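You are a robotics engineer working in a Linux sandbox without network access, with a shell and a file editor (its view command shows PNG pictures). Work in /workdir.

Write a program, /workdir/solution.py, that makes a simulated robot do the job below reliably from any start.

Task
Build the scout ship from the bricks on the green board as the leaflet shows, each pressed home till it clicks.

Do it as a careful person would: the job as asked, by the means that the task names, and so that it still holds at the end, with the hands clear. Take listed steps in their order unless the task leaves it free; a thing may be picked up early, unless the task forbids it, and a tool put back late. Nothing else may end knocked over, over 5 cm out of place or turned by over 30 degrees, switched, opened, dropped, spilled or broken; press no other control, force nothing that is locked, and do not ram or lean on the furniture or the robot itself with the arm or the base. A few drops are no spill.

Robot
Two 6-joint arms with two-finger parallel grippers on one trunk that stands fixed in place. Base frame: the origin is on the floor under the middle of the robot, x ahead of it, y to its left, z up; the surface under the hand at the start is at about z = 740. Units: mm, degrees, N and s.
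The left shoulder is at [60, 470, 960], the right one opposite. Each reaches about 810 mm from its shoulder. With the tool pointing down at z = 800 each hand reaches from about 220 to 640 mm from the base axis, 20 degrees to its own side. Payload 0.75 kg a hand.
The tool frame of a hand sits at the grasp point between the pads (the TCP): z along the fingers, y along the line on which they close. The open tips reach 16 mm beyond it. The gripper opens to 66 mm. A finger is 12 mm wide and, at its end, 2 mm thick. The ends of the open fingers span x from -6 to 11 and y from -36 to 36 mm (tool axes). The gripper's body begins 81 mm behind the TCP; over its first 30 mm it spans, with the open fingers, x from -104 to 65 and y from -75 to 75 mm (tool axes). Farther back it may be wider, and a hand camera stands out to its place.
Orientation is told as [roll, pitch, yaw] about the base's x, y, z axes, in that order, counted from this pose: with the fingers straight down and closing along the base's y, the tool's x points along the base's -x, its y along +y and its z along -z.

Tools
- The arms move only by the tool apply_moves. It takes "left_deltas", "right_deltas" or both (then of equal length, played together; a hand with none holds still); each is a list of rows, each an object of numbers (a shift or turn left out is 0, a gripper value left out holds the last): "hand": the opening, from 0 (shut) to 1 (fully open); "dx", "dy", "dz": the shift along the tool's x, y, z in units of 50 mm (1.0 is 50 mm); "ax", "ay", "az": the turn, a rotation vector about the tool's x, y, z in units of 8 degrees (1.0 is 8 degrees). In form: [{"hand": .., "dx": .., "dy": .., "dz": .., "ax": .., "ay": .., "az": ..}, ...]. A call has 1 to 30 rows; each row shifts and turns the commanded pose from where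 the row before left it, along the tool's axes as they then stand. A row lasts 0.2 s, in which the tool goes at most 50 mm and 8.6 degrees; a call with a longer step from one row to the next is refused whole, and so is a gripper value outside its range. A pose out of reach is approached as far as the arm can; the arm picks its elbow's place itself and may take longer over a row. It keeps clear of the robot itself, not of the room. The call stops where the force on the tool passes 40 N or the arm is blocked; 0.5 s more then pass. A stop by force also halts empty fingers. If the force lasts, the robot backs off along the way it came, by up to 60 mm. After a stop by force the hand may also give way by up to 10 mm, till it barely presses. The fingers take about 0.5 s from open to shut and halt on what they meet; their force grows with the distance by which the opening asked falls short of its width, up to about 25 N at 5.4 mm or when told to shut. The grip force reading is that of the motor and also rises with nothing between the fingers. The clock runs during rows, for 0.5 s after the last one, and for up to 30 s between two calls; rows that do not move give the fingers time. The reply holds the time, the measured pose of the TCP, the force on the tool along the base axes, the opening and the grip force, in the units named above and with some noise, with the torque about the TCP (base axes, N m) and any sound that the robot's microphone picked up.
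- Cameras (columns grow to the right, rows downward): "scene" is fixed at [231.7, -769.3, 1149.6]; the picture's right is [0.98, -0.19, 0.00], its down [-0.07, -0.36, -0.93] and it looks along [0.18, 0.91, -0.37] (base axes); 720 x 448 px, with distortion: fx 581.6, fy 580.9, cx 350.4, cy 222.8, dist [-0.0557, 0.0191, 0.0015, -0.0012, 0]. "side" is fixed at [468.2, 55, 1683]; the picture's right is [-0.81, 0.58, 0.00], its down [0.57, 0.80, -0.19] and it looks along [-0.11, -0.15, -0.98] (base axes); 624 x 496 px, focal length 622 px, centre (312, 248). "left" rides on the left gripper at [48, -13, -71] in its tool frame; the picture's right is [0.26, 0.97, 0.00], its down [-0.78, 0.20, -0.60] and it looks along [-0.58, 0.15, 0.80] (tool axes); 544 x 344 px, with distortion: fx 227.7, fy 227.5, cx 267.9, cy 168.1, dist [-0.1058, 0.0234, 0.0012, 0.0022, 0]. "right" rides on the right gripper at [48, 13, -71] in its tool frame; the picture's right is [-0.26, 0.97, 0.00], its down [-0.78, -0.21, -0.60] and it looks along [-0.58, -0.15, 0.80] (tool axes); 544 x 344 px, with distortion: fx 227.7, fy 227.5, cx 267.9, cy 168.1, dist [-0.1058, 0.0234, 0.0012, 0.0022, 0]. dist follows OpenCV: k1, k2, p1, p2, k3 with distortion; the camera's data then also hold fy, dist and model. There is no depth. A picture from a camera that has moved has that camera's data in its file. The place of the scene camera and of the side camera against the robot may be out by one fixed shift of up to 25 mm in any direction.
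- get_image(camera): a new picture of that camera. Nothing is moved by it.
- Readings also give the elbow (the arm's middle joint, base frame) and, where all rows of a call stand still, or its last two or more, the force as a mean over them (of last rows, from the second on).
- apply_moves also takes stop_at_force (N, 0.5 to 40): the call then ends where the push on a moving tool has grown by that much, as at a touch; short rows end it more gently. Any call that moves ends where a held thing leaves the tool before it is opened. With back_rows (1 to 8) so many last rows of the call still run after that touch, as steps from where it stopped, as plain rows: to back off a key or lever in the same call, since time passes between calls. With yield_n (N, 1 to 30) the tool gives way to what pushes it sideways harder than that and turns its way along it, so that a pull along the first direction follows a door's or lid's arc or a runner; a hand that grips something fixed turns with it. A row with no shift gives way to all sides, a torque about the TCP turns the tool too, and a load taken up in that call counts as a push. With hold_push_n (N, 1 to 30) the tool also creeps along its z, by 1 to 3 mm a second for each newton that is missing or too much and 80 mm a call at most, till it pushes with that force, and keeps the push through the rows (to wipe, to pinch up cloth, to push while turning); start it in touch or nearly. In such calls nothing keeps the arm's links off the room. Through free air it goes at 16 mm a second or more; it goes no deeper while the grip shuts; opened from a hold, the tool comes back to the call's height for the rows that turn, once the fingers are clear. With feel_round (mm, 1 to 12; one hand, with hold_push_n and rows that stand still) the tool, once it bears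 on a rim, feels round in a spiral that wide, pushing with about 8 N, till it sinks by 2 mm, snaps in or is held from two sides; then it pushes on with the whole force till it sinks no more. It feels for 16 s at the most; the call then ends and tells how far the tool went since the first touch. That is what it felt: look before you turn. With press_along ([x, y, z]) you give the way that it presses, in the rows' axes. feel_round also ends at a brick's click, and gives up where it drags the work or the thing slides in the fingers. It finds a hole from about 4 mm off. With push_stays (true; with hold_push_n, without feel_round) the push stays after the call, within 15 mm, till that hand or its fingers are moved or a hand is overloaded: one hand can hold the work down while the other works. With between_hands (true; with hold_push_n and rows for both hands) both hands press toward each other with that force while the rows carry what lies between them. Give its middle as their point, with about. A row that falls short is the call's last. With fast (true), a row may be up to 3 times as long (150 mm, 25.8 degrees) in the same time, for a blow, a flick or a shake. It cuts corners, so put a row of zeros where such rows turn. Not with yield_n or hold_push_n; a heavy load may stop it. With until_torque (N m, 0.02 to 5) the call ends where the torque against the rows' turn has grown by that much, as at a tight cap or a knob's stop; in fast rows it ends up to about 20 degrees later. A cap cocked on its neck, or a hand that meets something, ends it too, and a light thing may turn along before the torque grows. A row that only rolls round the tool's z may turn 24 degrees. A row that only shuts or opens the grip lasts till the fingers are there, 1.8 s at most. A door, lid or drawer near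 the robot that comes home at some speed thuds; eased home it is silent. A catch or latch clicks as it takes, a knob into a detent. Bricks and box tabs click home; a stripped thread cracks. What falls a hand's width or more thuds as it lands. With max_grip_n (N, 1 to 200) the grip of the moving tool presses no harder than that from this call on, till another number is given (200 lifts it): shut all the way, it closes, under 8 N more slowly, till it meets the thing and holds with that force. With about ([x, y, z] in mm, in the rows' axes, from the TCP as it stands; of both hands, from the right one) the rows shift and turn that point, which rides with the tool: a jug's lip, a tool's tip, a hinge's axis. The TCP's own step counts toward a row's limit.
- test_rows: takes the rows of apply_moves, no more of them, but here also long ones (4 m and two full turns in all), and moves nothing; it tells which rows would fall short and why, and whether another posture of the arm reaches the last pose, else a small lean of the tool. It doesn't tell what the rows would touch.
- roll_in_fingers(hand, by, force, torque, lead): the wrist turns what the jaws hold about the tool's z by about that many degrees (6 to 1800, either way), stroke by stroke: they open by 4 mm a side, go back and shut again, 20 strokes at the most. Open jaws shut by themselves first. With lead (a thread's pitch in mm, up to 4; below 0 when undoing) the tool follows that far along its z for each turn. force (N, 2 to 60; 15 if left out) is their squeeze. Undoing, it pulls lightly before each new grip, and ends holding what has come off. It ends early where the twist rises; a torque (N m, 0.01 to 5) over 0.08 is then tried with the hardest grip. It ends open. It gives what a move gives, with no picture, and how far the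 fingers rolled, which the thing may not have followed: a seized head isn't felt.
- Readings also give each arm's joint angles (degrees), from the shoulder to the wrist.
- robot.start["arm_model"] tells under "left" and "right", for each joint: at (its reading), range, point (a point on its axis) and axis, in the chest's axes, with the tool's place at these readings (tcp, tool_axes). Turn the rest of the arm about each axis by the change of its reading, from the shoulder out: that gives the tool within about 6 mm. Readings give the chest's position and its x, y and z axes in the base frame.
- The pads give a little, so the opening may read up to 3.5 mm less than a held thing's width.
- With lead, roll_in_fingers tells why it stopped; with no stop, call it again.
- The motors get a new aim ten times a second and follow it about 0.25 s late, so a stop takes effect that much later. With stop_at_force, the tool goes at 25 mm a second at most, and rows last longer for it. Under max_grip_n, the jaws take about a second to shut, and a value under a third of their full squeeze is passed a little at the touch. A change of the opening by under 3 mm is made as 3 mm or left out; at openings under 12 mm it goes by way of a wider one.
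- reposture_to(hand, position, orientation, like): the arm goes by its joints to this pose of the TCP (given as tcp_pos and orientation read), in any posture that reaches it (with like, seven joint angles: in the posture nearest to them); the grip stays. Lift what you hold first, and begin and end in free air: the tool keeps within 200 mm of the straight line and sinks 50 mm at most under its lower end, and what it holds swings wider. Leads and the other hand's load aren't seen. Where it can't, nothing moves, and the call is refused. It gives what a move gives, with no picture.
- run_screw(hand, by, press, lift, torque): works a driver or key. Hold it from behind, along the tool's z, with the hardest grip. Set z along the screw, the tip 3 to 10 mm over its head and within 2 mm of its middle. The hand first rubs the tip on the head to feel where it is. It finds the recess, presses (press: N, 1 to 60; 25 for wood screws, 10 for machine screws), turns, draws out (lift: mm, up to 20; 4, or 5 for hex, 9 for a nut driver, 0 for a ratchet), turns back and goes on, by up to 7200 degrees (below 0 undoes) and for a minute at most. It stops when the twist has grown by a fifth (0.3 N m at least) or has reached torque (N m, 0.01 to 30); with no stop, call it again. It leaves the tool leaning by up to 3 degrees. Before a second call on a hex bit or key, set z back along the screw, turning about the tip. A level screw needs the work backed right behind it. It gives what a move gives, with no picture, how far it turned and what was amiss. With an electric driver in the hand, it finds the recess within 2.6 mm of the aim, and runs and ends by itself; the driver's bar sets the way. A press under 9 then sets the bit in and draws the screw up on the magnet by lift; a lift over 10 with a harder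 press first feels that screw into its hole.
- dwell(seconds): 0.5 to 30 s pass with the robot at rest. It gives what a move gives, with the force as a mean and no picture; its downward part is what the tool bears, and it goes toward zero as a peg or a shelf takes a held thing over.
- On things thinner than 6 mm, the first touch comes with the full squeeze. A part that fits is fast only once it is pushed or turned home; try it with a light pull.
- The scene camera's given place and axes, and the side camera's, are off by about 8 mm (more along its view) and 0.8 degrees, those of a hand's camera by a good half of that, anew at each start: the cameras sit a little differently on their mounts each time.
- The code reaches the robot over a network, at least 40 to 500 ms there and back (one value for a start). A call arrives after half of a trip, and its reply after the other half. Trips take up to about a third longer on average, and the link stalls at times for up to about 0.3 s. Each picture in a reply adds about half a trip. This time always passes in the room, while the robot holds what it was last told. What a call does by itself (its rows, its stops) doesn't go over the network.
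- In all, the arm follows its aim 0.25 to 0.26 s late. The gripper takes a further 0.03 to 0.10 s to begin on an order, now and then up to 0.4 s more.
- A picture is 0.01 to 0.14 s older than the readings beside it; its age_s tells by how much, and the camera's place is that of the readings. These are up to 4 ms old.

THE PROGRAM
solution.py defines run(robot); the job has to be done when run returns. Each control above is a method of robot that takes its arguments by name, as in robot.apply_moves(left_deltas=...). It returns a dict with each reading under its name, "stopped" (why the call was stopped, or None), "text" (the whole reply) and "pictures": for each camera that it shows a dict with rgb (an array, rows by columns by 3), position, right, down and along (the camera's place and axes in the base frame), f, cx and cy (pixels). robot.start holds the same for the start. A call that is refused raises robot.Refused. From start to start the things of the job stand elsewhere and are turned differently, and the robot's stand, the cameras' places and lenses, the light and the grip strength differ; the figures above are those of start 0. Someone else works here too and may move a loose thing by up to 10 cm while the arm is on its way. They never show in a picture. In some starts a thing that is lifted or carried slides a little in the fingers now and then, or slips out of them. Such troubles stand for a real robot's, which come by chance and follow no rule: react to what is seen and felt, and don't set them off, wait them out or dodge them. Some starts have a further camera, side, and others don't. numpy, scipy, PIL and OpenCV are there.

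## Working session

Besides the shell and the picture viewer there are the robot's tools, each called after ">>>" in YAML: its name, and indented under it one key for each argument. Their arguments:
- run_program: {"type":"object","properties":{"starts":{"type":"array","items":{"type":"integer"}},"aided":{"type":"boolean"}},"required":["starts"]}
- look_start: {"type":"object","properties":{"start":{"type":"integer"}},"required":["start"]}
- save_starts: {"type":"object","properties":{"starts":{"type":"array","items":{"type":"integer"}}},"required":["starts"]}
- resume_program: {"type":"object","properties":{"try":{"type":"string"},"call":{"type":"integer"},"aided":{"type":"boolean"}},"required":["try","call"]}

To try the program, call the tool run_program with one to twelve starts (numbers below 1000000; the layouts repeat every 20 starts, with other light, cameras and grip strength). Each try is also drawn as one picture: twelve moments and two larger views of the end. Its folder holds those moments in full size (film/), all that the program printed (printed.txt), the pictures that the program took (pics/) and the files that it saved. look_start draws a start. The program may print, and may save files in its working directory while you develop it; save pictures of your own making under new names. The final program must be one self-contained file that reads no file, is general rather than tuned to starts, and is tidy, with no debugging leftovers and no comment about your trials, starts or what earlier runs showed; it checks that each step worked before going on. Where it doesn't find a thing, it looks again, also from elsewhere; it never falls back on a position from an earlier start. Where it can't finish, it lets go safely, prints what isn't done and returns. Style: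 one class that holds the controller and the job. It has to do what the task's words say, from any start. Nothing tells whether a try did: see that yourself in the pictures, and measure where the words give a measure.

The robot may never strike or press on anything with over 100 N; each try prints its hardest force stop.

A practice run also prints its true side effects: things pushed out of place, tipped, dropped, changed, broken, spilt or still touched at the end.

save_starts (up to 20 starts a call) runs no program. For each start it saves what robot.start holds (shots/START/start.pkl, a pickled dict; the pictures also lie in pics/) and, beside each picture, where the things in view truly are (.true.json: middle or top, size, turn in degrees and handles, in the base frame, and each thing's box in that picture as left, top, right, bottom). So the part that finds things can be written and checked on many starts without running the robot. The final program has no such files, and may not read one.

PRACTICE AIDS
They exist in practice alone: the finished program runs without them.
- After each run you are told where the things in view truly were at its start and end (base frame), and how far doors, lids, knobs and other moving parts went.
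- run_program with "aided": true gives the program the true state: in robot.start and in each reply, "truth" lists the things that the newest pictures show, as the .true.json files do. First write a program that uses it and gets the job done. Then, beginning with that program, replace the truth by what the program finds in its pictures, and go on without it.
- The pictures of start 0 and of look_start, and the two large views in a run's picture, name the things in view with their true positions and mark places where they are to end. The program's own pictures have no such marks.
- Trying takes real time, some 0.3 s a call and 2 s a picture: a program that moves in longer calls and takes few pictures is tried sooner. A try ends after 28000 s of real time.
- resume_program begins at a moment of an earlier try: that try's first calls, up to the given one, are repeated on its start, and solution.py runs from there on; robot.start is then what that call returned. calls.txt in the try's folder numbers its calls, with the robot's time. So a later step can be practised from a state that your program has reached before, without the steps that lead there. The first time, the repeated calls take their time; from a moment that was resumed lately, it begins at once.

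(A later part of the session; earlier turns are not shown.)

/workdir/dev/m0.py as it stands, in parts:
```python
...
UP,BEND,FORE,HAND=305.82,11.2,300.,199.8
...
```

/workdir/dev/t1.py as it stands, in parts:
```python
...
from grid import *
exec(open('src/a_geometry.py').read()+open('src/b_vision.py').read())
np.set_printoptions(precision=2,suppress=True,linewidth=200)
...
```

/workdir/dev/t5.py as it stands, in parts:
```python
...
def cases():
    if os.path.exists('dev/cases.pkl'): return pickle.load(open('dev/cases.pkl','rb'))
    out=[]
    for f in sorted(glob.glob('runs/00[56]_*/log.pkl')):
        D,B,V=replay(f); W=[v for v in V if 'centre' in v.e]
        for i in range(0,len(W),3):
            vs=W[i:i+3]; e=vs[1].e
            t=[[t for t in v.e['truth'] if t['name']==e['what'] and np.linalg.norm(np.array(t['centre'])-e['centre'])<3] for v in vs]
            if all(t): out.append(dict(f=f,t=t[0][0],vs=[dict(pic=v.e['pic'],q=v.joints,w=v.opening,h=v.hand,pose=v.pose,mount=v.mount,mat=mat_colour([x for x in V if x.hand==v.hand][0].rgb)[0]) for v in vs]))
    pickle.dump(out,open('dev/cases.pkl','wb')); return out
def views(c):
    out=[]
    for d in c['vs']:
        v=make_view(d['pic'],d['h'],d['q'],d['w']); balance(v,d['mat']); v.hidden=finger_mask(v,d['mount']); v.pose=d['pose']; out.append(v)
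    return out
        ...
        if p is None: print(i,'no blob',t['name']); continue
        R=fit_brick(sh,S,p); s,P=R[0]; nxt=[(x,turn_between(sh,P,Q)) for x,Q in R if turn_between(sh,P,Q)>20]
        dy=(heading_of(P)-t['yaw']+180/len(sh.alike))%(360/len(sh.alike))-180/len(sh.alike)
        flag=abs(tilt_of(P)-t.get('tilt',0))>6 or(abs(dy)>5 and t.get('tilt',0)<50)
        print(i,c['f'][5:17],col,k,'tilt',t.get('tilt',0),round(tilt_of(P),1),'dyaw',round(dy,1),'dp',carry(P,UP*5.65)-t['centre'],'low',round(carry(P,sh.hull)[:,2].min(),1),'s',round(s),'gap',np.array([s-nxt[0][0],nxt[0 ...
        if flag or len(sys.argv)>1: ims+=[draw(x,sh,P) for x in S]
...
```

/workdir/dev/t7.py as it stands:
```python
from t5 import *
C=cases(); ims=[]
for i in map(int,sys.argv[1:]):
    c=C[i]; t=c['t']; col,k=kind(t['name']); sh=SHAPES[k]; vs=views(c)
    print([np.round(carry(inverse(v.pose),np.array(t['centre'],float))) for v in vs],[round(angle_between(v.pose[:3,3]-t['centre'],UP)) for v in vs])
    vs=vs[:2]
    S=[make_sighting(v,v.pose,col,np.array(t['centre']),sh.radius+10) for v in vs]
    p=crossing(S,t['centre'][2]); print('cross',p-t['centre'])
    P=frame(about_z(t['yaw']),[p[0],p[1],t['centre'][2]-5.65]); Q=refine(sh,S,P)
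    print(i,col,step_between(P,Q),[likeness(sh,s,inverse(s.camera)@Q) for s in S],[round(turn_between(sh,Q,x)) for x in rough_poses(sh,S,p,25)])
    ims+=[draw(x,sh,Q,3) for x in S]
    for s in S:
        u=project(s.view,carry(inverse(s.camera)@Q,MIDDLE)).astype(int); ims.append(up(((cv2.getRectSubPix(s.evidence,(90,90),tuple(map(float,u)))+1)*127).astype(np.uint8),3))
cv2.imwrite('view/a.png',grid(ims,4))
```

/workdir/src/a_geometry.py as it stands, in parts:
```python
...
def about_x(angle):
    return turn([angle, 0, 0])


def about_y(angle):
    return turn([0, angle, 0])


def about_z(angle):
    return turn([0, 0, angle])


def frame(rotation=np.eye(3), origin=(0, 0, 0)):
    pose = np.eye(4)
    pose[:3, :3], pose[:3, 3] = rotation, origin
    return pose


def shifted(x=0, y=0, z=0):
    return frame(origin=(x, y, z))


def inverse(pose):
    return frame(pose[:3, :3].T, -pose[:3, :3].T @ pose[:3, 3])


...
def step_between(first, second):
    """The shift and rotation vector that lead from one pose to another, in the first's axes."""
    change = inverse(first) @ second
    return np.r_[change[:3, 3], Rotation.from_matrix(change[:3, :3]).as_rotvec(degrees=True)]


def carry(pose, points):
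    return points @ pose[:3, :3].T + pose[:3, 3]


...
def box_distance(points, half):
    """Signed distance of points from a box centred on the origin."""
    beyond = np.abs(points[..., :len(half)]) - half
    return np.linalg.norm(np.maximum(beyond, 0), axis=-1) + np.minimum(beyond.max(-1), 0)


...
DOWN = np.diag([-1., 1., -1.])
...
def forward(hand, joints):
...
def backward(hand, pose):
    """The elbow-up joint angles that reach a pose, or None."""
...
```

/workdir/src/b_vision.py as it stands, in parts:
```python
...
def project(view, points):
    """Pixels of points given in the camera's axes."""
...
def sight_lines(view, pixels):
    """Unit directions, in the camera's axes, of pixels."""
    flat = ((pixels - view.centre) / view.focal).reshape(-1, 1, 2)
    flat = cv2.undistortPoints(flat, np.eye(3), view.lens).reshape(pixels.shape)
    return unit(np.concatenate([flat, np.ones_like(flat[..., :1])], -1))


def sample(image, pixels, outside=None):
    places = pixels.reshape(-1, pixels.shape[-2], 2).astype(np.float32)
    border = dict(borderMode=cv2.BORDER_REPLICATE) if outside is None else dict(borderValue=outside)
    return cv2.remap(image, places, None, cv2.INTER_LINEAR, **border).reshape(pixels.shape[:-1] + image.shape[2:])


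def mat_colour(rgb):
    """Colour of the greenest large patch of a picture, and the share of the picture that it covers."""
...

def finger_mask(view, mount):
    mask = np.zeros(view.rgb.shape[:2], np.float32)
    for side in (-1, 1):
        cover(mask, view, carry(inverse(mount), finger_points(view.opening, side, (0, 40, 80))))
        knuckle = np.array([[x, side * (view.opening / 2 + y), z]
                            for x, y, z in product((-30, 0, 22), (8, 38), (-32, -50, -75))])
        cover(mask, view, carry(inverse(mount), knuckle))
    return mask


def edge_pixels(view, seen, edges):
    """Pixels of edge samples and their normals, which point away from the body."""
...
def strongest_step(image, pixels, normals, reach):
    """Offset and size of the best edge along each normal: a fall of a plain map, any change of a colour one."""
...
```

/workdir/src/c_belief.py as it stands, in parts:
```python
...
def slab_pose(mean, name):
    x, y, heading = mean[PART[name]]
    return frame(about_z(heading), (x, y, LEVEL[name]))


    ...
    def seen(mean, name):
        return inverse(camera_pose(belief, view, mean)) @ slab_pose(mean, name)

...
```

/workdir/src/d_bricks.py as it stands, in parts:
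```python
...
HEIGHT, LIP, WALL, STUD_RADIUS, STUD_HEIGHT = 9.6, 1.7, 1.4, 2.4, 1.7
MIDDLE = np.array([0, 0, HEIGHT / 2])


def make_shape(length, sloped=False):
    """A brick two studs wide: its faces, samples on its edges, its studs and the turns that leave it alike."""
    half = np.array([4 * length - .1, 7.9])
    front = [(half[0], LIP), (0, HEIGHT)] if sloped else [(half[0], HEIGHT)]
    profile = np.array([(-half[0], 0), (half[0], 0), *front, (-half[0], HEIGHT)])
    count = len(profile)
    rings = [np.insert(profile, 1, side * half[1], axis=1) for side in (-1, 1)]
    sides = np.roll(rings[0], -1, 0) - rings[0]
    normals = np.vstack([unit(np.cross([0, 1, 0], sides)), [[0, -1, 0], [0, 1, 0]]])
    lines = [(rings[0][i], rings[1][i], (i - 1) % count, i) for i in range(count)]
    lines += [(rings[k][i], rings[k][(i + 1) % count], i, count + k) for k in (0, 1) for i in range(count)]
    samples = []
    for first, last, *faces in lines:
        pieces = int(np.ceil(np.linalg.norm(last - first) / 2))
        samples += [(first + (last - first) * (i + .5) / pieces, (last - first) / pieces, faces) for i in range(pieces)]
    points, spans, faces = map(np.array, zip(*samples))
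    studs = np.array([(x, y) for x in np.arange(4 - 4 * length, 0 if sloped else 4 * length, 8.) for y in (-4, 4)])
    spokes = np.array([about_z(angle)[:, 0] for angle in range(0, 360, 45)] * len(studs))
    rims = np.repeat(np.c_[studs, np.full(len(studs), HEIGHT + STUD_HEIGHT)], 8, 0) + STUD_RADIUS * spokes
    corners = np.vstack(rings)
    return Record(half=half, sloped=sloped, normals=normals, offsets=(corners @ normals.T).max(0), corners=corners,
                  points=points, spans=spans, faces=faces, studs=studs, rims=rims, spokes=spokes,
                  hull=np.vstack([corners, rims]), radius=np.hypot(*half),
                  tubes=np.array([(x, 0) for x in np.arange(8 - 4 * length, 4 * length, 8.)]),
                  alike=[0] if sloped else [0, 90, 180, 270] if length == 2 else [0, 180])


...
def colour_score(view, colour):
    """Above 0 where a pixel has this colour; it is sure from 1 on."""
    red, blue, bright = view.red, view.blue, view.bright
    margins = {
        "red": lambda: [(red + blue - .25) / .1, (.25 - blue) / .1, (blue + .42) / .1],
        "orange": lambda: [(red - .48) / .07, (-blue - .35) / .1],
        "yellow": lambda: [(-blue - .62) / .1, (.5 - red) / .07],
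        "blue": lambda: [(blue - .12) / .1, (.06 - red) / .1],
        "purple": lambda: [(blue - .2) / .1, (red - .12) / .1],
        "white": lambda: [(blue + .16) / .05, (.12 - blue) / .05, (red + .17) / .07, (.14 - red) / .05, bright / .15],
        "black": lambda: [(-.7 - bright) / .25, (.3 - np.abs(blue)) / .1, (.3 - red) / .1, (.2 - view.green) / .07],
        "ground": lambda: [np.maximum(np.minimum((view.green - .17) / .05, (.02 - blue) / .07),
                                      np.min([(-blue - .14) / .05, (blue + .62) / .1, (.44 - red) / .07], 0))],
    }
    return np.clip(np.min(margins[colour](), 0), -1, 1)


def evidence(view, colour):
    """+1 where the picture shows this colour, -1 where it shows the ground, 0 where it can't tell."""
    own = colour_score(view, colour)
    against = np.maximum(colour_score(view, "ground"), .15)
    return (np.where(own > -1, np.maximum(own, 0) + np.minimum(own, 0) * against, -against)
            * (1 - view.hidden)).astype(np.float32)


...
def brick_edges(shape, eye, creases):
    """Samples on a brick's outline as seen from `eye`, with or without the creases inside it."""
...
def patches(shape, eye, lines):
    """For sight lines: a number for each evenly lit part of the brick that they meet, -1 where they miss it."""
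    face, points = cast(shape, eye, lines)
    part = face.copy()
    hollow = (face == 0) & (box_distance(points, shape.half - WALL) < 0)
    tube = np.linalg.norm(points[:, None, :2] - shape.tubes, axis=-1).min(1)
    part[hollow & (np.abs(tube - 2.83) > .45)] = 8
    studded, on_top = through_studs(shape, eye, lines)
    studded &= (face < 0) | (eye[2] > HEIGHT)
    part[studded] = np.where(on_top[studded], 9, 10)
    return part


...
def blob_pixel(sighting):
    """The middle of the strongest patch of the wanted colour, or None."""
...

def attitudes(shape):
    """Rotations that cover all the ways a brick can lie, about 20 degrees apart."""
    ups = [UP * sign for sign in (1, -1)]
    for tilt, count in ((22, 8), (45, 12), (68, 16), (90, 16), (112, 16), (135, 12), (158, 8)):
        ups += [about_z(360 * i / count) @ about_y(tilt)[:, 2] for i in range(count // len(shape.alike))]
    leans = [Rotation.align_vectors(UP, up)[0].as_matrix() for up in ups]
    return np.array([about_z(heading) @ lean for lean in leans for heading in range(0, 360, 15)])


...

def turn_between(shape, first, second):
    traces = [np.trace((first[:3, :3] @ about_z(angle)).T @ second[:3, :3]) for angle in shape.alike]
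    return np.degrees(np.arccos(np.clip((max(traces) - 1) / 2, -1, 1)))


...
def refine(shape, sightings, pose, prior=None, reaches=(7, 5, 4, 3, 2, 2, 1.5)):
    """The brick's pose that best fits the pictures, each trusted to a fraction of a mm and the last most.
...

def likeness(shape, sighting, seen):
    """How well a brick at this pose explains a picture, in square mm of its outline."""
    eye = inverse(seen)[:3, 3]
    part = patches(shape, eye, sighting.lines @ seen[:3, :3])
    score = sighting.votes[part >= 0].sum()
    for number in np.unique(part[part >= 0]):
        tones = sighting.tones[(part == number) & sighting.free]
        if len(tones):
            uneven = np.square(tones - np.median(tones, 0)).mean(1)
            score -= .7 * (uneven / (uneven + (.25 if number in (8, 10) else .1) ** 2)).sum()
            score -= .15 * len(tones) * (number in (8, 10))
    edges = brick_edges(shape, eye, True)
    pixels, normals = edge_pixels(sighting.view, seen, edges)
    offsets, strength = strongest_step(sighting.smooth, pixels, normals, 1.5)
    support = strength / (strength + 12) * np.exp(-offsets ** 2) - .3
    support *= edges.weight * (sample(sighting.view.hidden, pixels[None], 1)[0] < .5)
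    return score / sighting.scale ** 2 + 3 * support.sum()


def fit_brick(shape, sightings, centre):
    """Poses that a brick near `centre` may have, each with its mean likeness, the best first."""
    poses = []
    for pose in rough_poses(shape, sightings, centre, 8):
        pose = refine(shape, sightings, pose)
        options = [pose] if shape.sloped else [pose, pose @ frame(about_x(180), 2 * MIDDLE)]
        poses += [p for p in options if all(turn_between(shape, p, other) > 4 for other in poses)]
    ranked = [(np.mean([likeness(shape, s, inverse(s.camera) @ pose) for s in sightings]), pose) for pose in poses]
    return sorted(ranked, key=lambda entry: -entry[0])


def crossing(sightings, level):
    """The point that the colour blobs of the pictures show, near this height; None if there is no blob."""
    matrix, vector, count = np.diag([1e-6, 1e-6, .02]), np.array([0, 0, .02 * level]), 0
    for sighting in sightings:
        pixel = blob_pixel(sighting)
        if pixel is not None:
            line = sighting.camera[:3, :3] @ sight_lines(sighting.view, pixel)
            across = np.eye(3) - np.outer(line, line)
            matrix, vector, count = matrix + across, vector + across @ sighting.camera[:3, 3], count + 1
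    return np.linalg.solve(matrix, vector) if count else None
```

View /workdir/view/a.png

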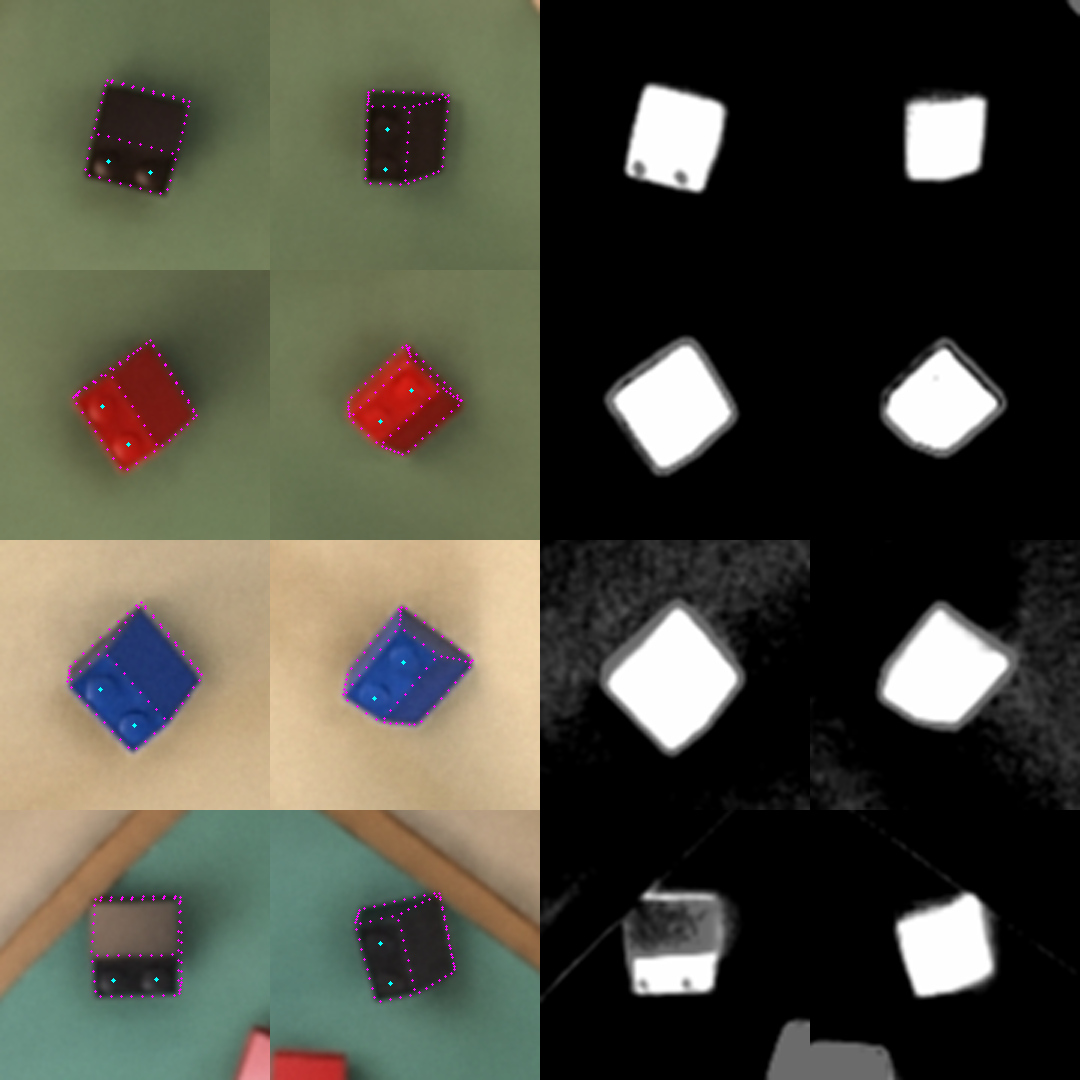

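```bash
cd /workdir; python3 - <<'E'
import re
s=open('src/d_bricks.py').read()
a=s.index('def attitudes'); b=s.index('def turn_between')
s=s[:a]+'''def attitudes(shape, flat):
    """Rotations that cover the ways a brick can rest on level ground, or else all the ways it can lean."""
    if flat:
        ups = shape.rests
    else:
        rings = ((18, 8), (36, 12), (54, 16), (72, 16), (108, 16), (126, 16), (144, 12), (162, 8))
        ups = [about_z(360 * i / count) @ about_y(tilt)[:, 2] for tilt, count in rings
               for i in range(count // len(shape.alike))]
    leans = [Rotation.align_vectors(UP, up)[0].as_matrix() for up in ups]
    return np.array([about_z(heading) @ lean for lean in leans for heading in range(0, 360, 10 if flat else 15)])


def rough_poses(shape, sightings, centre, turns, count):
    """The likeliest unlike poses, out of these rotations, of a brick whose middle lies near `centre`."""
    score, pad = np.zeros(len(turns)), 110
    for sighting in sightings:
        view, to_camera = sighting.view, inverse(sighting.camera)
        middle = carry(to_camera, centre)
        flatten = (project(view, middle + to_camera[:3, :3].T) - project(view, middle)).T @ turns
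        pixels, steps = (np.einsum("hij,kj->hki", flatten, v) for v in (shape.points - MIDDLE, shape.spans))
        facing = ((sighting.camera[:3, 3] - centre) @ turns @ shape.normals.T > shape.offsets - shape.normals @ MIDDLE)
        facing = facing[:, shape.faces]
        outline = facing[..., 0] != facing[..., 1]
        normals = steps[..., ::-1] * [1, -1]
        normals *= np.sign((normals * pixels).sum(-1, keepdims=True))
        area = normals[..., 0] * outline
        swept = (normals * pixels).sum(-1, keepdims=True) * outline[..., None]
        pixels = pixels - (pixels * swept).sum(1, keepdims=True) / swept.sum(1, keepdims=True) / 1.5
        blob = blob_pixel(sighting)
        origin, size = tuple(map(float, project(view, middle) if blob is None else blob)), (2 * pad + 1,) * 2
        summed = cv2.getRectSubPix(sighting.evidence, size, origin).cumsum(1)
        summed -= summed[:, [pad]]
        patch = cv2.getRectSubPix(sighting.smooth, size, origin)
        slopes = np.stack([cv2.Sobel(patch, -1, 1, 0), cv2.Sobel(patch, -1, 0, 1)], -1) / 8
        change = np.array([np.linalg.norm(slopes @ about_z(22.5 * k)[:2, 0], axis=-1) for k in range(8)])
        ridges = np.array([cv2.GaussianBlur(c / (c + 6), (0, 0), 1) for c in change])
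        slot = np.round(np.degrees(np.arctan2(normals[..., 1], normals[..., 0])) / 22.5).astype(int) % 8
        length = np.linalg.norm(steps, axis=-1) * np.where(outline, 1, .5) * facing.any(-1)
        x, y = np.moveaxis(np.clip(np.round(pixels).astype(int), 12 - pad, pad - 12) + pad, -1, 0)
        slides = np.round(np.array([-1.6, -.8, 0, .8, 1.6]) * sighting.scale).astype(int)
        score += np.max([(summed[y + j, x + i] * area + 3 * (ridges[slot, y + j, x + i] - .3) * length).sum(1)
                         for i, j in product(slides, slides)], 0) / sighting.scale ** 2
    poses = []
    for best in np.argsort(-score):
        pose = frame(turns[best], centre - turns[best] @ MIDDLE)
        if all(turn_between(shape, pose, other) > 28 for other in poses):
            poses.append(pose)
        if len(poses) == count:
            break
    return poses


'''+s[b:]
s=s.replace('''    corners = np.vstack(rings)
''','''    corners = np.vstack(rings)
    rests = [UP, np.array([0., 1., 0.]), np.array([1., 0., 0.])]
    rests += [np.array([0., -1., 0.]), about_y(-140)[:, 2], -UP] if sloped else [-UP]
''').replace("radius=np.hypot(*half),","radius=np.hypot(*half), rests=rests,")
a=s.index('def likeness'); b=s.index('def crossing')
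s=s[:a]+'''def likeness(shape, sighting, seen):
    """How well a brick at this pose explains a picture, in square mm of its outline."""
    eye = inverse(seen)[:3, 3]
    part = patches(shape, eye, sighting.lines @ seen[:3, :3])
    score, typical = np.where(part == HOLLOW, np.maximum(sighting.votes, .5), sighting.votes)[part >= 0].sum(), {}
    for number in np.unique(part[(part >= 0) & sighting.free]):
        tones = sighting.tones[(part == number) & sighting.free]
        typical[number] = np.median(tones, 0)
        uneven = np.square(tones - typical[number]).mean(1)
        score -= .7 * (uneven / (uneven + (.25 if number in (HOLLOW, STUD_SIDE) else .1) ** 2)).sum()
        score -= .15 * len(tones) * (number in (HOLLOW, STUD_SIDE))
    if HOLLOW in typical and 0 in typical:
        score += (part == HOLLOW).sum() * np.clip((typical[0].max() - typical[HOLLOW].max() - .25) / .3, -.8, .2)
    edges = brick_edges(shape, eye, True)
    pixels, normals = edge_pixels(sighting.view, seen, edges)
    offsets, strength = strongest_step(sighting.smooth, pixels, normals, 1.5)
    support = strength / (strength + 12) * np.exp(-offsets ** 2) - .3
    support *= edges.weight * (sample(sighting.view.hidden, pixels[None], 1)[0] < .5)
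    return score / sighting.scale ** 2 + 3 * support.sum()


def resting(shape, pose, level):
    """The pose lowered onto level ground, with a weight that leaves it free only to slide and turn there."""
    pose = shifted(z=level - carry(pose, shape.hull)[:, 2].min()) @ pose
    up = np.outer(pose[2, :3], pose[2, :3])
    weight = np.zeros((6, 6))
    weight[:3, :3], weight[3:, 3:] = up / .4 ** 2, (np.eye(3) - up) / .3 ** 2
    return pose, weight


def fit_brick(shape, sightings, centre, levels, may_lean):
    """Poses that a brick near `centre` may have, flat on one of the levels or leaning, the likeliest first."""
    fits = []
    for flat in (True, False):
        for rough in rough_poses(shape, sightings, centre, attitudes(shape, flat), 8 if flat or may_lean else 3):
            for pose in [rough] if shape.sloped else [rough, rough @ frame(about_x(180), 2 * MIDDLE)]:
                if flat:
                    lowest = carry(pose, shape.hull)[:, 2].min()
                    prior = resting(shape, pose, min(levels, key=lambda level: abs(level - lowest)))
                    pose, cost = refine(shape, sightings, prior[0], prior), 0
                else:
                    pose = refine(shape, sightings, pose)
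                    cost = (8 if may_lean else 30) + 6 * max(min(levels) - 1.5 - carry(pose, shape.hull)[:, 2].min(), 0)
                score = np.mean([likeness(shape, s, inverse(s.camera) @ pose) for s in sightings]) - cost
                fits.append(Record(pose=pose, score=score, flat=flat))
    return sorted(fits, key=lambda fit: -fit.score)


'''+s[b:]
s=s.replace("MIDDLE = np.array([0, 0, HEIGHT / 2])","MIDDLE = np.array([0, 0, HEIGHT / 2])\nHOLLOW, STUD_TOP, STUD_SIDE = 8, 9, 10")
s=s.replace("> .45)] = 8","> .45)] = HOLLOW").replace("np.where(on_top[studded], 9, 10)","np.where(on_top[studded], STUD_TOP, STUD_SIDE)")
open('src/d_bricks.py','w').write(s)
s=open('dev/t5.py').read()
s=s.replace("mat=mat_colour(","board=slab_pose(v.mean,'board'),mat=mat_colour(")
s=s.replace("R=fit_brick(sh,S,p); s,P=R[0]; nxt=[(x,turn_between(sh,P,Q)) for x,Q in R if turn_between(sh,P,Q)>20]",
"d=box_distance(carry(inverse(c['vs'][1]['board']),p),BOARD_HALF); lean=-8<d<sh.radius+4; R=fit_brick(sh,S,p,[740,748] if lean else [748 if d<0 else 740],lean); s,P=R[0].score,R[0].pose; nxt=[(f.score,turn_between(sh,P,f.pose)) for f in R if turn_between(sh,P,f.pose)>20]")
s=s.replace("print(i,c['f'][5:17],col,k,","if flag or s-nxt[0][0]<15 or len(sys.argv)>1: print(i,col,k,round(d),R[0].flat,")
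open('dev/t5.py','w').write(s)
E
rm dev/cases.pkl; time python3 dev/t5.py 2>&1 | cut -c1-170
```

```text
51 black slope -26 True tilt 0 90.0 dyaw -71.8 dp [0.84 5.37 1.8 ] low 747.9 s -20 gap [ 35. 180.] 0.7 BAD
57 black slope -8 True tilt 0 0.0 dyaw -1.0 dp [-1.67 -0.14 -0.34] low 748.0 s 134 gap [  9. 179.] 0.8 
79 black slope 0 False tilt 33 39.9 dyaw 3.7 dp [ 5.06 -2.53 -3.16] low 736.4 s 146 gap [ 34. 179.] 0.8 BAD
real	1m48.845s
user	1m46.630s
sys	0m1.394s
```

```bash
cd /workdir; python3 dev/t7.py 51 57 79 85 2>&1 | tail -1 ; sed -i 's/,\[round(turn_between(sh,Q,x)) for x in rough_poses(sh,S,p,25)\]//' dev/t7.py;  python3 dev/t7.py 51 57 79 71 >/dev/null
```

```text
TypeError: rough_poses() missing 1 required positional argument: 'count'
```

View /workdir/view/a.png

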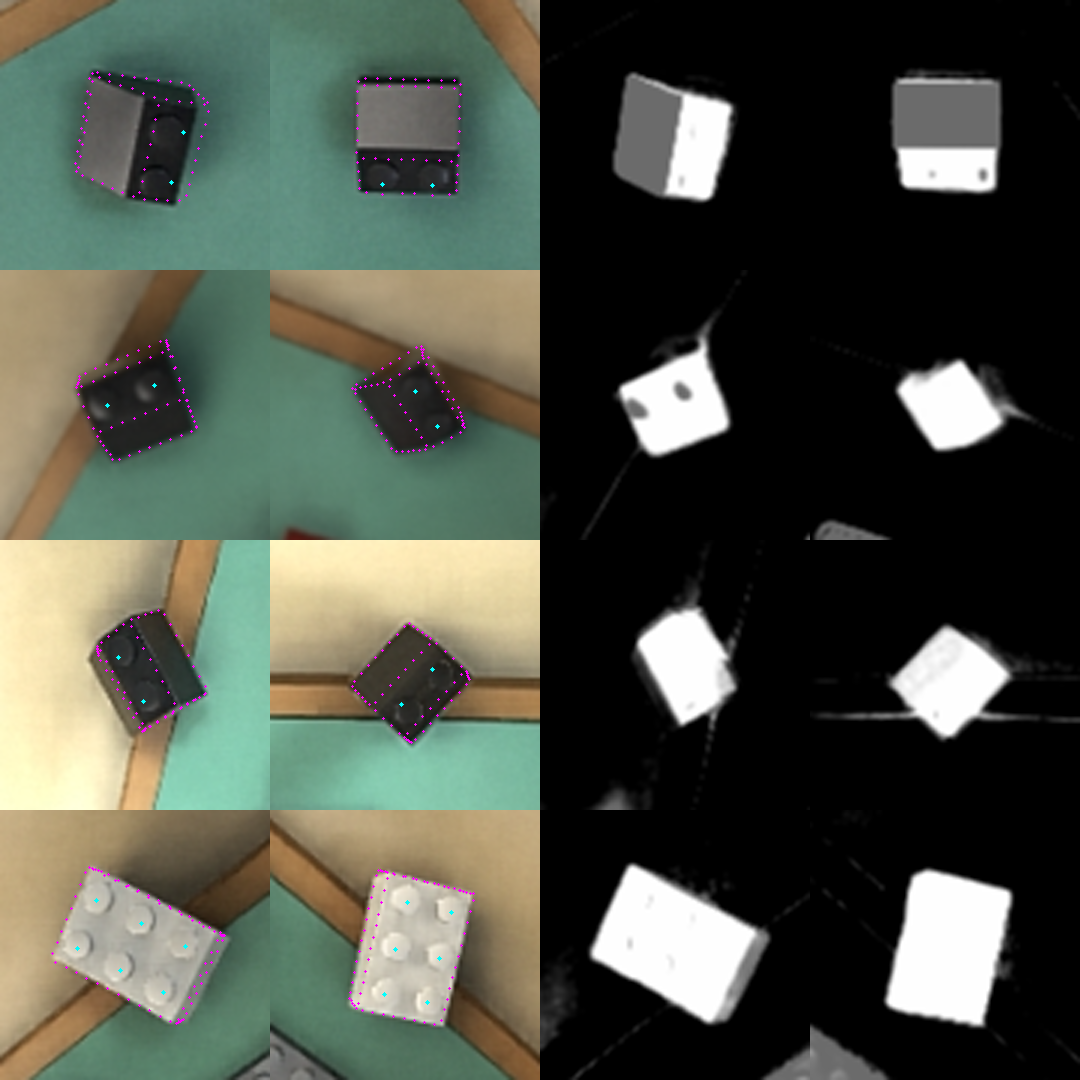

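```bash
cd /workdir; cat > dev/s2.py <<'E'
import json,glob,numpy as np
for s in range(20):
    T={}
    for f in glob.glob(f'shots/{s}/pics/*.true.json'):
        J=json.load(open(f)); J=J if isinstance(J,list) else J.get('things',J)
        for t in J: T[(t['name'],tuple(t.get('centre',t.get('top',[0]))))]=t
    L=list(T.values())
    if s==0:
        for t in L: print({k:v for k,v in t.items() if k!='box'})
    b=[t for t in L if 'board' in t['name']][0]; c=np.array(b['centre'][:2]); a=np.radians(b['yaw']); R=np.array([[np.cos(a),-np.sin(a)],[np.sin(a),np.cos(a)]])
    if (R[:,1]@c)<0: R=-R
    rel=lambda t:((np.array(t['centre'][:2])-c)@R).round().astype(int).tolist()
    print(s,c,b['yaw'],[(t['name'][:5],rel(t)) for t in L if 'leaf' in t['name'] or 'plate' in t['name']],'bricks',np.array([rel(t) for t in L if 'brick' in t['name'] or 'slope' in t['name']]).min(0),np.array([rel(t) for t in L if 'brick' in t['name'] or 'slope' in t['name']]).max(0))
E
python3 dev/s2.py
```

```text
{'name': 'grey base plate', 'centre': [361.0, -111.0, 750.0], 'size': [80.0, 64.0, 5.0], 'yaw': 82.0, 'tilt': 0, 'foot_top_z': [748.0, 753.0]}
{'name': 'white two-by-four brick', 'centre': [393.0, -221.0, 754.0], 'size': [32.0, 16.0, 11.0], 'yaw': 28.0, 'tilt': 0, 'foot_top_z': [748.0, 759.0]}
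{'name': 'yellow two-by-two brick', 'centre': [310.0, 10.0, 748.0], 'size': [16.0, 16.0, 11.0], 'yaw': 104.0, 'tilt': 25, 'foot_top_z': [740.0, 757.0]}
{'name': 'orange two-by-two sloped brick', 'centre': [352.0, -30.0, 754.0], 'size': [16.0, 16.0, 11.0], 'yaw': -169.0, 'tilt': 0, 'foot_top_z': [748.0, 759.0]}
{'name': 'blue two-by-two sloped brick', 'centre': [415.0, 157.0, 746.0], 'size': [16.0, 16.0, 11.0], 'yaw': 103.0, 'tilt': 0, 'foot_top_z': [740.0, 751.0]}
{'name': 'blue two-by-two sloped brick', 'centre': [389.0, -29.0, 754.0], 'size': [16.0, 16.0, 11.0], 'yaw': 103.0, 'tilt': 0, 'foot_top_z': [748.0, 759.0]}
{'name': 'white two-by-three brick', 'centre': [400.0, 8.0, 754.0], 'size': [24.0, 16.0, 11.0], 'yaw': -159.0, 'tilt': 0, 'foot_top_z': [748.0, 759.0]}
{'name': 'black two-by-two sloped brick', 'centre': [445.0, -225.0, 754.0], 'size': [16.0, 16.0, 11.0], 'yaw': 122.0, 'tilt': 0, 'foot_top_z': [748.0, 759.0]}
{'name': 'red two-by-two sloped brick', 'centre': [467.0, -61.0, 754.0], 'size': [16.0, 16.0, 11.0], 'yaw': 83.0, 'tilt': 0, 'foot_top_z': [748.0, 759.0]}
{'name': 'purple two-by-two brick', 'centre': [356.0, 41.0, 754.0], 'size': [16.0, 16.0, 11.0], 'yaw': -86.0, 'tilt': 0, 'foot_top_z': [748.0, 759.0]}
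{'name': 'building board', 'centre': [430.0, -110.0, 744.0], 'size': [400.0, 220.0, 8.0], 'yaw': -90.0, 'tilt': 0, 'foot_top_z': [740.0, 748.0]}
{'name': 'scout ship leaflet', 'centre': [708.0, -94.0, 873.0], 'size': [420.0, 193.0, 265.0], 'yaw': -92.0, 'tilt': 0, 'foot_top_z': [740.0, 1005.0]}
0 [ 430. -110.] -90.0 [('grey ', [1, -69]), ('scout', [-16, 278])] bricks [-267 -120] [115  37]
1 [ 380. -110.] -90.0 [('grey ', [0, -49]), ('scout', [-52, 276])] bricks [-250 -124] [107  56]
2 [480. -10.] -90.0 [('grey ', [-34, -55])] bricks [-272 -133] [119  55]
3 [480. -10.] -90.0 [('grey ', [0, -49])] bricks [-183 -112] [107  97]
4 [ 381. -123.] -90.0 [('grey ', [0, -49]), ('scout', [35, 253])] bricks [-256 -124] [73 47]
5 [430.  40.] -90.0 [('grey ', [0, -49]), ('scout', [-98, 256])] bricks [-191 -150] [118  60]
6 [430. -60.] -90.0 [('grey ', [0, -49]), ('scout', [64, 268])] bricks [-232 -111] [72 49]
7 [ 380. -110.] -90.0 [('grey ', [0, -49]), ('scout', [107, 256])] bricks [-275 -113] [111  60]
8 [ 380. -110.] -90.0 [('grey ', [0, -49]), ('scout', [5, 258])] bricks [-270 -122] [117  61]
9 [480.  90.] -90.0 [('grey ', [-26, -64])] bricks [-172  -75] [107  35]
10 [430. -60.] -90.0 [('grey ', [-59, -52]), ('scout', [52, 234])] bricks [-237 -117] [106  27]
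11 [430. -60.] -90.0 [('grey ', [-73, -43]), ('scout', [86, 269])] bricks [-224 -113] [113 101]
12 [442.  37.] -90.0 [('grey ', [0, -49])] bricks [-243 -132] [95 15]
13 [430. -10.] -90.0 [('grey ', [0, -49]), ('scout', [-44, 280])] bricks [-271 -119] [95 29]
14 [ 332. -205.] -135.0 [('grey ', [-1, -49]), ('scout', [25, 244])] bricks [-194 -142] [107  55]
15 [480. -60.] -90.0 [('grey ', [11, -73])] bricks [-248  -74] [116  39]
16 [380.  90.] -90.0 [('grey ', [0, -49]), ('scout', [-51, 272])] bricks [-252 -123] [121  54]
17 [430. -10.] -90.0 [('grey ', [0, -49])] bricks [-237 -126] [85 55]
18 [ 380. -110.] -90.0 [('grey ', [-73, -39]), ('scout', [23, 277])] bricks [-254  -78] [107  62]
19 [430. -10.] -90.0 [('grey ', [0, -49])] bricks [-251 -119] [114  36]
```

View /workdir/start0/pics/000_scene.png

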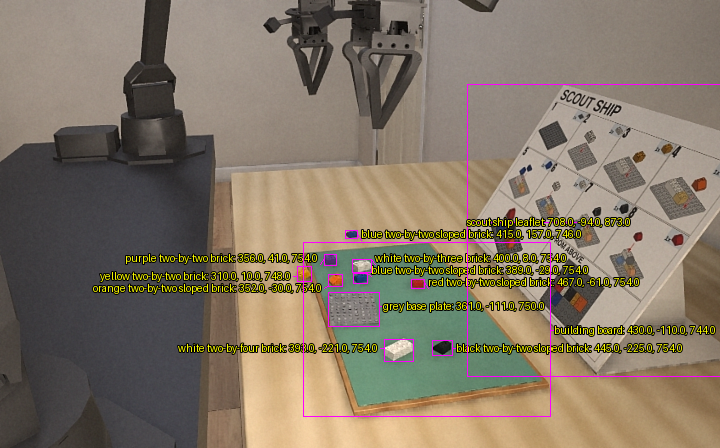

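```bash
cd /workdir; python3 - <<'E'
s=open('src/d_bricks.py').read()
s=s.replace('''        "black": lambda: [(-.7 - bright) / .25, (.3 - np.abs(blue)) / .1, (.3 - red) / .1, (.2 - view.green) / .07],
''','''        "black": lambda: [(-.7 - bright) / .25, (.35 - np.abs(blue)) / .1, (.35 - red) / .1,
                          np.maximum((.2 - view.green) / .07, (-.95 - bright) / .2)],
        "sheen": lambda: [view.on_mat * 2 - 1, (.13 - view.green) / .05, (.35 - np.abs(blue)) / .1, (.4 - red) / .1,
                          (.15 - bright) / .1],
''')
s=s.replace('''    own = colour_score(view, colour)
    against''','''    own = colour_score(view, colour)
    if colour == "black":
        own = np.maximum(own, colour_score(view, "sheen"))
    against''')
open('src/d_bricks.py','w').write(s)
s=open('dev/t5.py').read()
s=s.replace("v.pose=d['pose'];","v.pose=d['pose']; v.on_mat=np.zeros_like(v.bright); paint_slab(v.on_mat,v,inverse(v.pose)@d['board'],MAT_HALF-1);")
open('dev/t5.py','w').write(s)
s=open('src/b_vision.py').read()
s=s.replace('''def finger_mask(''','''def paint_slab(mask, view, seen, half, value=1):
    """Paints a flat rectangle into a mask, as far as it lies in front of the camera."""
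    pixels = np.stack(np.meshgrid(*[np.arange(0., size, 2) + .5 for size in mask.shape[::-1]]), -1)
    eye, lines = inverse(seen)[:3, 3], sight_lines(view, pixels) @ seen[:3, :3]
    inside = box_distance(eye + lines * eye[2] / np.maximum(-lines[..., 2:], 1e-6), half) < 0
    mask[cv2.resize(inside.astype(np.uint8), mask.shape[::-1]) > 0] = value


def finger_mask(''')
open('src/b_vision.py','w').write(s)
E
python3 dev/t5.py $(python3 - <<'E'
import pickle
print(*[i for i,c in enumerate(pickle.load(open('/workdir/dev/cases.pkl','rb'))) if 'black' in c['t']['name']])
E
) | cut -c1-150; cat dev/e5.py | head -30; python3 - <<'E'
import pickle
D=pickle.load(open('/workdir/shots/0/start.pkl','rb'))
print({k:v for k,v in D.items() if k not in('pictures','arm_model','text')}); print({k:v for k,v in D['pictures']['left'].items() if k!='rgb'})
E
```

```text
0 black slope -85 True tilt 0 0.0 dyaw 0.1 dp [-6.64  4.26 -0.35] low 748.0 s 225 gap [28. 90.] 0.7 
8 black slope -65 True tilt 0 0.0 dyaw -0.0 dp [-4.03  2.07 -0.38] low 748.0 s 192 gap [42. 88.] 0.7 
26 black slope -16 True tilt 0 0.0 dyaw 0.4 dp [ 4.59 -0.17 -0.37] low 748.0 s 195 gap [35. 90.] 0.6 
35 black slope -80 True tilt 0 0.0 dyaw 0.2 dp [ 1.12 -0.19 -0.23] low 748.1 s 223 gap [92. 91.] 0.7 
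43 black slope -39 True tilt 0 0.0 dyaw -0.4 dp [ 3.38 -2.48 -0.46] low 747.9 s 226 gap [19. 91.] 0.7 
51 black slope -24 True tilt 0 0.0 dyaw 0.2 dp [-2.04  1.61 -0.37] low 748.0 s 235 gap [88. 91.] 0.7 
57 black slope -8 True tilt 0 0.0 dyaw -1.0 dp [-1.67 -0.14 -0.34] low 748.0 s 142 gap [ 12. 179.] 0.8 
65 black slope -80 True tilt 0 0.0 dyaw -0.1 dp [-0.79  2.08 -0.31] low 748.0 s 217 gap [86. 90.] 0.7 
73 black slope -92 True tilt 0 0.0 dyaw -0.6 dp [-2.88 -0.99 -0.31] low 748.0 s 219 gap [82. 91.] 0.7 
79 black slope 0 False tilt 33 36.5 dyaw 2.2 dp [ 4.97 -2.31 -2.49] low 737.4 s 158 gap [ 40. 180.] 0.8 
85 black slope 9 True tilt 90 90.0 dyaw 1.4 dp [-1.6   2.17 -0.17] low 739.9 s 105 gap [ 45. 170.] 0.8 
def rpy(R):
    M=R[:3,:3]@DOWN; return [float(np.degrees(x)) for x in(np.arctan2(M[2,1],M[2,2]),-np.arcsin(M[2,0]),np.arctan2(M[1,0],M[0,0]))]
def run(robot):
    np.set_printoptions(precision=2,suppress=True,linewidth=200)
    f=open('o.txt','w'); P=lambda *a:print(*a,file=f,flush=True)
    b=Bot(robot); h='right'
    T={t['name']:t for t in robot.start['truth']}; B=np.array(T['building board']['centre'])
    b.send('left',ik('left',se3(DOWN,[300,400,1000])))
    G=se3(DOWN,[B[0]+10,B[1]-20,830]); a=ik(h,G); P('goal',a)
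    t0=b.last['t']
    try:
        b.last=robot.reposture_to(hand=h,position=[float(x) for x in G[:3,3]],orientation=rpy(G)); P('reposture',b.last['t']-t0,b.q(h)-a,b.last['text'])
    except robot.Refused as e: P('refused',e)
    b.aim[h]=a.copy()
    b.send(h,a,hand=0.,still=3); P('still',b.q(h)-a)
    for amp,n in((1.6,8),):
        sc=np.array([.5,1,1,.5,.5,.5])*amp
        for k in list(range(1,n+1))+list(range(n-1,-n-1,-1))+list(range(-n+1,1)):
            b.send(h,a+sc*k/n); P('ramp',sc[1]*k/n,b.q(h)-a,b.q(h)-b.aim[h],b.last[h+'_contact_force'])
    for i in range(3):
        b.last=robot.dwell(seconds=2); P('dwell',b.q(h)-a)
    b.send(h,a+.7*sc/amp)
    for i in range(3):
        b.last=robot.dwell(seconds=2); P('dwell+',b.q(h)-a)
    for z in list(range(790,739,-3))+list(range(742,791,6)):
        g=ik(h,se3(DOWN,[*G[:2,3],z])); b.send(h,g,still=2); P('z',z,b.pose(h)[:3,3]-[*G[:2,3],0],b.q(h)-g,b.last[h+'_contact_force'],b.last[h+'_moment'],b.last['stopped'])
    g=ik(h,se3(DOWN,[*G[:2,3],750])); b.send(h,g,stop_at_force=5); P('stop',b.pose(h)[:3,3]-[*G[:2,3],0],b.last['text'])
    b.last=robot.apply_moves(right_deltas=[dict(dz=-.4),dict(dz=0),dict(dz=0)]); P('up20',b.pose(h)[:3,3]-[*G[:2,3],0],b.last[h+'_orientation'])
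    b.last=robot.apply_moves(right_deltas=[dict(dz=.3),dict(dz=0),dict(dz=0)]); P('down15',b.pose(h)[:3,3]-[*G[:2,3],0],b.last[h+'_orientation'])
    t0=b.last['t'];b.last=robot.apply_moves(right_deltas=[dict(dz=0)]*15,hold_push_n=15); P('push',b.last['t']-t0,b.pose(h)[:3,3]-[*G[:2,3],0],b.last['text'])
{'stopped': None, 't': 0.0, 'left_tcp_pos': [338.1, 100.8, 1025.2], 'left_orientation': [0.7, 0.5, -0.2], 'left_contact_force': [0.6, 0.8, 0.2], 'left_moment': [-0.02, 0.01, -0.01], 'left_grip_width': 66.0, 'left_grasp_force': 0.0, 'left_joint angles': [53.0, 21.6, 0.0, 66.9, 0.0, 92.5, 52.7], 'left_elbow': [160.0, 338.0, 1217.0], 'right_tcp_pos': [359.4, -212.4, 1037.3], 'right_orientation': [-0.5, 0.6, 0.4], 'right_contact_force': [0.4, -0.6, 0.1], 'right_moment': [-0.04, -0.01, 0.0], 'right_grip_width': 66.0, 'right_grasp_force': 0.1, 'right_joint angles': [40.7, 7.5, 0.0, 85.0, 0.0, 88.4, 40.3], 'right_elbow': [133.9, -405.9, 1250.0], 'chest position': [-0.0, -0.0, 960.2], 'chest axes': [[1.0, 0.0004, 0.0], [-0.0004, 1.0, 0.0], [0.0, 0.0, 1.0]]}
{'position': array([ 290.9,   87.4, 1097.6]), 'right': array([-0.2521,  0.9676,  0.0133]), 'down': array([0.7812, 0.1953, 0.5928]), 'along': array([ 0.5711,  0.1598, -0.8052]), 'f': 227.7, 'cx': 267.9, 'cy': 168.1, 'fy': 227.5, 'dist': array([-0.1058,  0.0234,  0.0012,  0.0022,  0.    ]), 'model': 'radial', 'age_s': 0.03}
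```

```bash
cd /workdir; cat > dev/e7.py <<'E'
LAG = {1: np.array([-.17, .35, -.1, -.17, -.3, -.2]), -1: np.array([.17, 2.15, .6, .17, .45, .2])}
def rpy(R):
    M=R[:3,:3]@DOWN; return [float(np.degrees(x)) for x in(np.arctan2(M[2,1],M[2,2]),-np.arcsin(M[2,0]),np.arctan2(M[1,0],M[0,0]))]
class X:
    def __init__(s,r): s.r=r; s.now=r.start; s.aim={}
    def q(s,h):
        a,b,c=s.now[h+'_orientation']; return backward(h,frame(about_z(c)@about_y(b)@about_x(a)@DOWN,s.now[h+'_tcp_pos']))
    def anchor(s,h,P):
        s.now=s.r.reposture_to(hand=h,position=P[:3,3].tolist(),orientation=rpy(P)); s.aim[h]=backward(h,P)
    def drive(s,h,aims):
        rows=[]
        for a in aims:
            d=step_between(forward(h,s.aim[h]),forward(h,a)); s.aim[h]=a.copy()
            rows.append(dict(zip(('dx','dy','dz','ax','ay','az'),(d/np.repeat([50,8],3)).tolist())))
        s.now=s.r.apply_moves(**{h+'_deltas':rows})
def run(robot):
    np.set_printoptions(precision=2,suppress=True,linewidth=200)
    f=open('o.txt','w'); P=lambda *a:print(*a,file=f,flush=True)
    b=X(robot); h='right'; rng=np.random.default_rng(1)
    b.anchor('left',frame(DOWN,[300,400,1000]))
    for G in (frame(DOWN,[360,-150,830]),frame(about_z(60)@DOWN,[400,-10,830])):
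        b.anchor(h,G)
        for name,rise,least,n,slow in (('a',8,.6,3,0),('b',8,.6,6,0),('c',14,1.,4,0),('d',5,.4,2,0),('e',8,.6,1,0),('f',8,0,3,0)):
            bias=np.zeros(6); out=[]
            for it in range(6):
                T=G@shifted(*rng.uniform(-1,1,2),0); g=backward(h,T)
                up=backward(h,shifted(z=rise)@T)-g
                way=np.where(up<=1e-6,-1,1); up=way*np.maximum(abs(up),least*np.array([.6,1,1,1,1,1]))
                lu=np.where(way>0,LAG[1],LAG[-1]); ld=np.where(way>0,LAG[-1],LAG[1])
                top=g+up-lu+bias
                b.drive(h,[top,top,top]+[g+up*(1-k/n)-ld+bias for k in range(1,n+1)])
                e=g-b.q(h); bias+=e*(1 if it==0 else .6)
                d=forward(h,b.q(h))[:3,3]-T[:3,3]; out.append(d)
                P(name,it,d,e,b.q(h)-b.aim[h])
            print(name,np.sqrt((np.array(out[1:])**2).mean(0)))
E
cat src/a_geometry.py dev/e7.py > solution.py
```

```text
(no output)
```

>>> run_program:
  starts: [0,8]

```text
start 0: the program ran to its end; ended at 137 s after 75 calls; force stops 0; side effects: none; picture: runs/009_start0/film.png
truly, at the start (base frame, mm): grey base plate middle [361.0, -111.0, 750.0], turned 82.0 degrees; white two-by-four brick middle [393.0, -221.0, 754.0], turned 28.0 degrees; yellow two-by-two brick middle [310.0, 10.0, 748.0], turned 104.0 degrees; orange two-by-two sloped brick middle [352.0, -30.0, 754.0], turned -169.0 degrees; blue two-by-two sloped brick middle [415.0, 157.0, 746.0], turned 103.0 degrees; blue two-by-two sloped brick middle [389.0, -29.0, 754.0], turned 103.0 degrees; white two-by-three brick middle [400.0, 8.0, 754.0], turned -159.0 degrees; black two-by-two sloped brick middle [445.0, -225.0, 754.0], turned 122.0 degrees;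 red two-by-two sloped brick middle [467.0, -61.0, 754.0], turned 83.0 degrees; purple two-by-two brick middle [356.0, 41.0, 754.0], turned -86.0 degrees; building board middle [430.0, -110.0, 744.0], turned -90.0 degrees; scout ship leaflet middle [708.0, -94.0, 873.0], turned -92.0 degrees
truly, at the end (base frame, mm): grey base plate middle [361.0, -111.0, 750.0], turned 82.0 degrees; white two-by-four brick middle [393.0, -221.0, 754.0], turned 28.0 degrees; yellow two-by-two brick middle [310.0, 10.0, 748.0], turned 104.0 degrees; orange two-by-two sloped brick middle [352.0, -30.0, 754.0], turned -169.0 degrees; blue two-by-two sloped brick middle [415.0, 157.0, 746.0], turned 103.0 degrees; blue two-by-two sloped brick middle [389.0, -29.0, 754.0], turned 103.0 degrees; white two-by-three brick middle [400.0, 8.0, 754.0], turned -159.0 degrees; black two-by-two sloped brick middle [445.0, -225.0, 754.0], turned 122.0 degrees; red two-by-two sloped brick middle [467.0, -61.0, 754.0], turned 83.0 degrees; purple two-by-two brick middle [356.0, 41.0, 754.0], turned -86.0 degrees; building board middle [430.0, -110.0, 744.0], turned -90.0 degrees; scout ship leaflet middle [708.0, -94.0, 873.0], turned -92.0 degrees
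a [0.68 0.46 0.87]
b [1.17 0.27 0.55]
c [0.69 1.04 0.25]
d [0.69 0.91 0.44]
e [1.02 0.52 0.63]
f [0.53 0.5  0.75]
a [0.42 0.78 1.66]
b [0.83 0.66 1.92]
c [0.46 1.24 1.84]
d [0.57 1.23 2.09]
e [0.77 0.83 0.62]
f [0.58 0.83 1.27]

start 8: the program ran to its end; ended at 138 s after 75 calls; force stops 0; side effects: none; picture: runs/009_start8/film.png
truly, at the start (base frame, mm): grey base plate middle [331.0, -110.0, 750.0], turned -89.0 degrees; white two-by-four brick middle [393.0, -227.0, 754.0], turned -95.0 degrees; yellow two-by-two brick middle [406.0, 95.0, 750.0], turned 138.0 degrees; orange two-by-two sloped brick middle [441.0, -50.0, 754.0], turned 55.0 degrees; blue two-by-two sloped brick middle [302.0, 160.0, 746.0], turned 72.0 degrees; blue two-by-two sloped brick middle [383.0, -46.0, 754.0], turned -32.0 degrees; white two-by-three brick middle [411.0, -6.0, 754.0], turned -84.0 degrees; black two-by-two sloped brick middle [258.0, -59.0, 748.0], turned 97.0 degrees; red two-by-two sloped brick middle [413.0, -188.0, 754.0], turned 179.0 degrees; building board middle [380.0, -110.0, 744.0], turned -90.0 degrees; purple two-by-two brick middle [306.0, 40.0, 754.0], turned -86.0 degrees; scout ship leaflet middle [638.0, -115.0, 873.0], turned -87.0 degrees
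truly, at the end (base frame, mm): grey base plate middle [331.0, -110.0, 750.0], turned -89.0 degrees; white two-by-four brick middle [393.0, -227.0, 754.0], turned -95.0 degrees; yellow two-by-two brick middle [406.0, 95.0, 750.0], turned 138.0 degrees; orange two-by-two sloped brick middle [441.0, -50.0, 754.0], turned 55.0 degrees; blue two-by-two sloped brick middle [302.0, 160.0, 746.0], turned 72.0 degrees; blue two-by-two sloped brick middle [383.0, -46.0, 754.0], turned -32.0 degrees; white two-by-three brick middle [411.0, -6.0, 754.0], turned -84.0 degrees; black two-by-two sloped brick middle [258.0, -59.0, 748.0], turned 97.0 degrees; red two-by-two sloped brick middle [413.0, -188.0, 754.0], turned 179.0 degrees; building board middle [380.0, -110.0, 744.0], turned -90.0 degrees; purple two-by-two brick middle [306.0, 40.0, 754.0], turned -86.0 degrees; scout ship leaflet middle [638.0, -115.0, 873.0], turned -87.0 degrees
a [0.61 0.67 0.76]
b [0.4  0.39 0.31]
c [0.55 1.04 0.75]
d [0.76 0.63 0.6 ]
e [0.78 0.94 0.96]
f [0.48 0.67 0.75]
a [1.12 2.16 2.31]
b [0.5  0.59 1.66]
c [0.69 0.74 1.28]
d [0.77 0.66 0.99]
e [0.78 0.93 1.76]
f [0.9  1.01 1.77]
```

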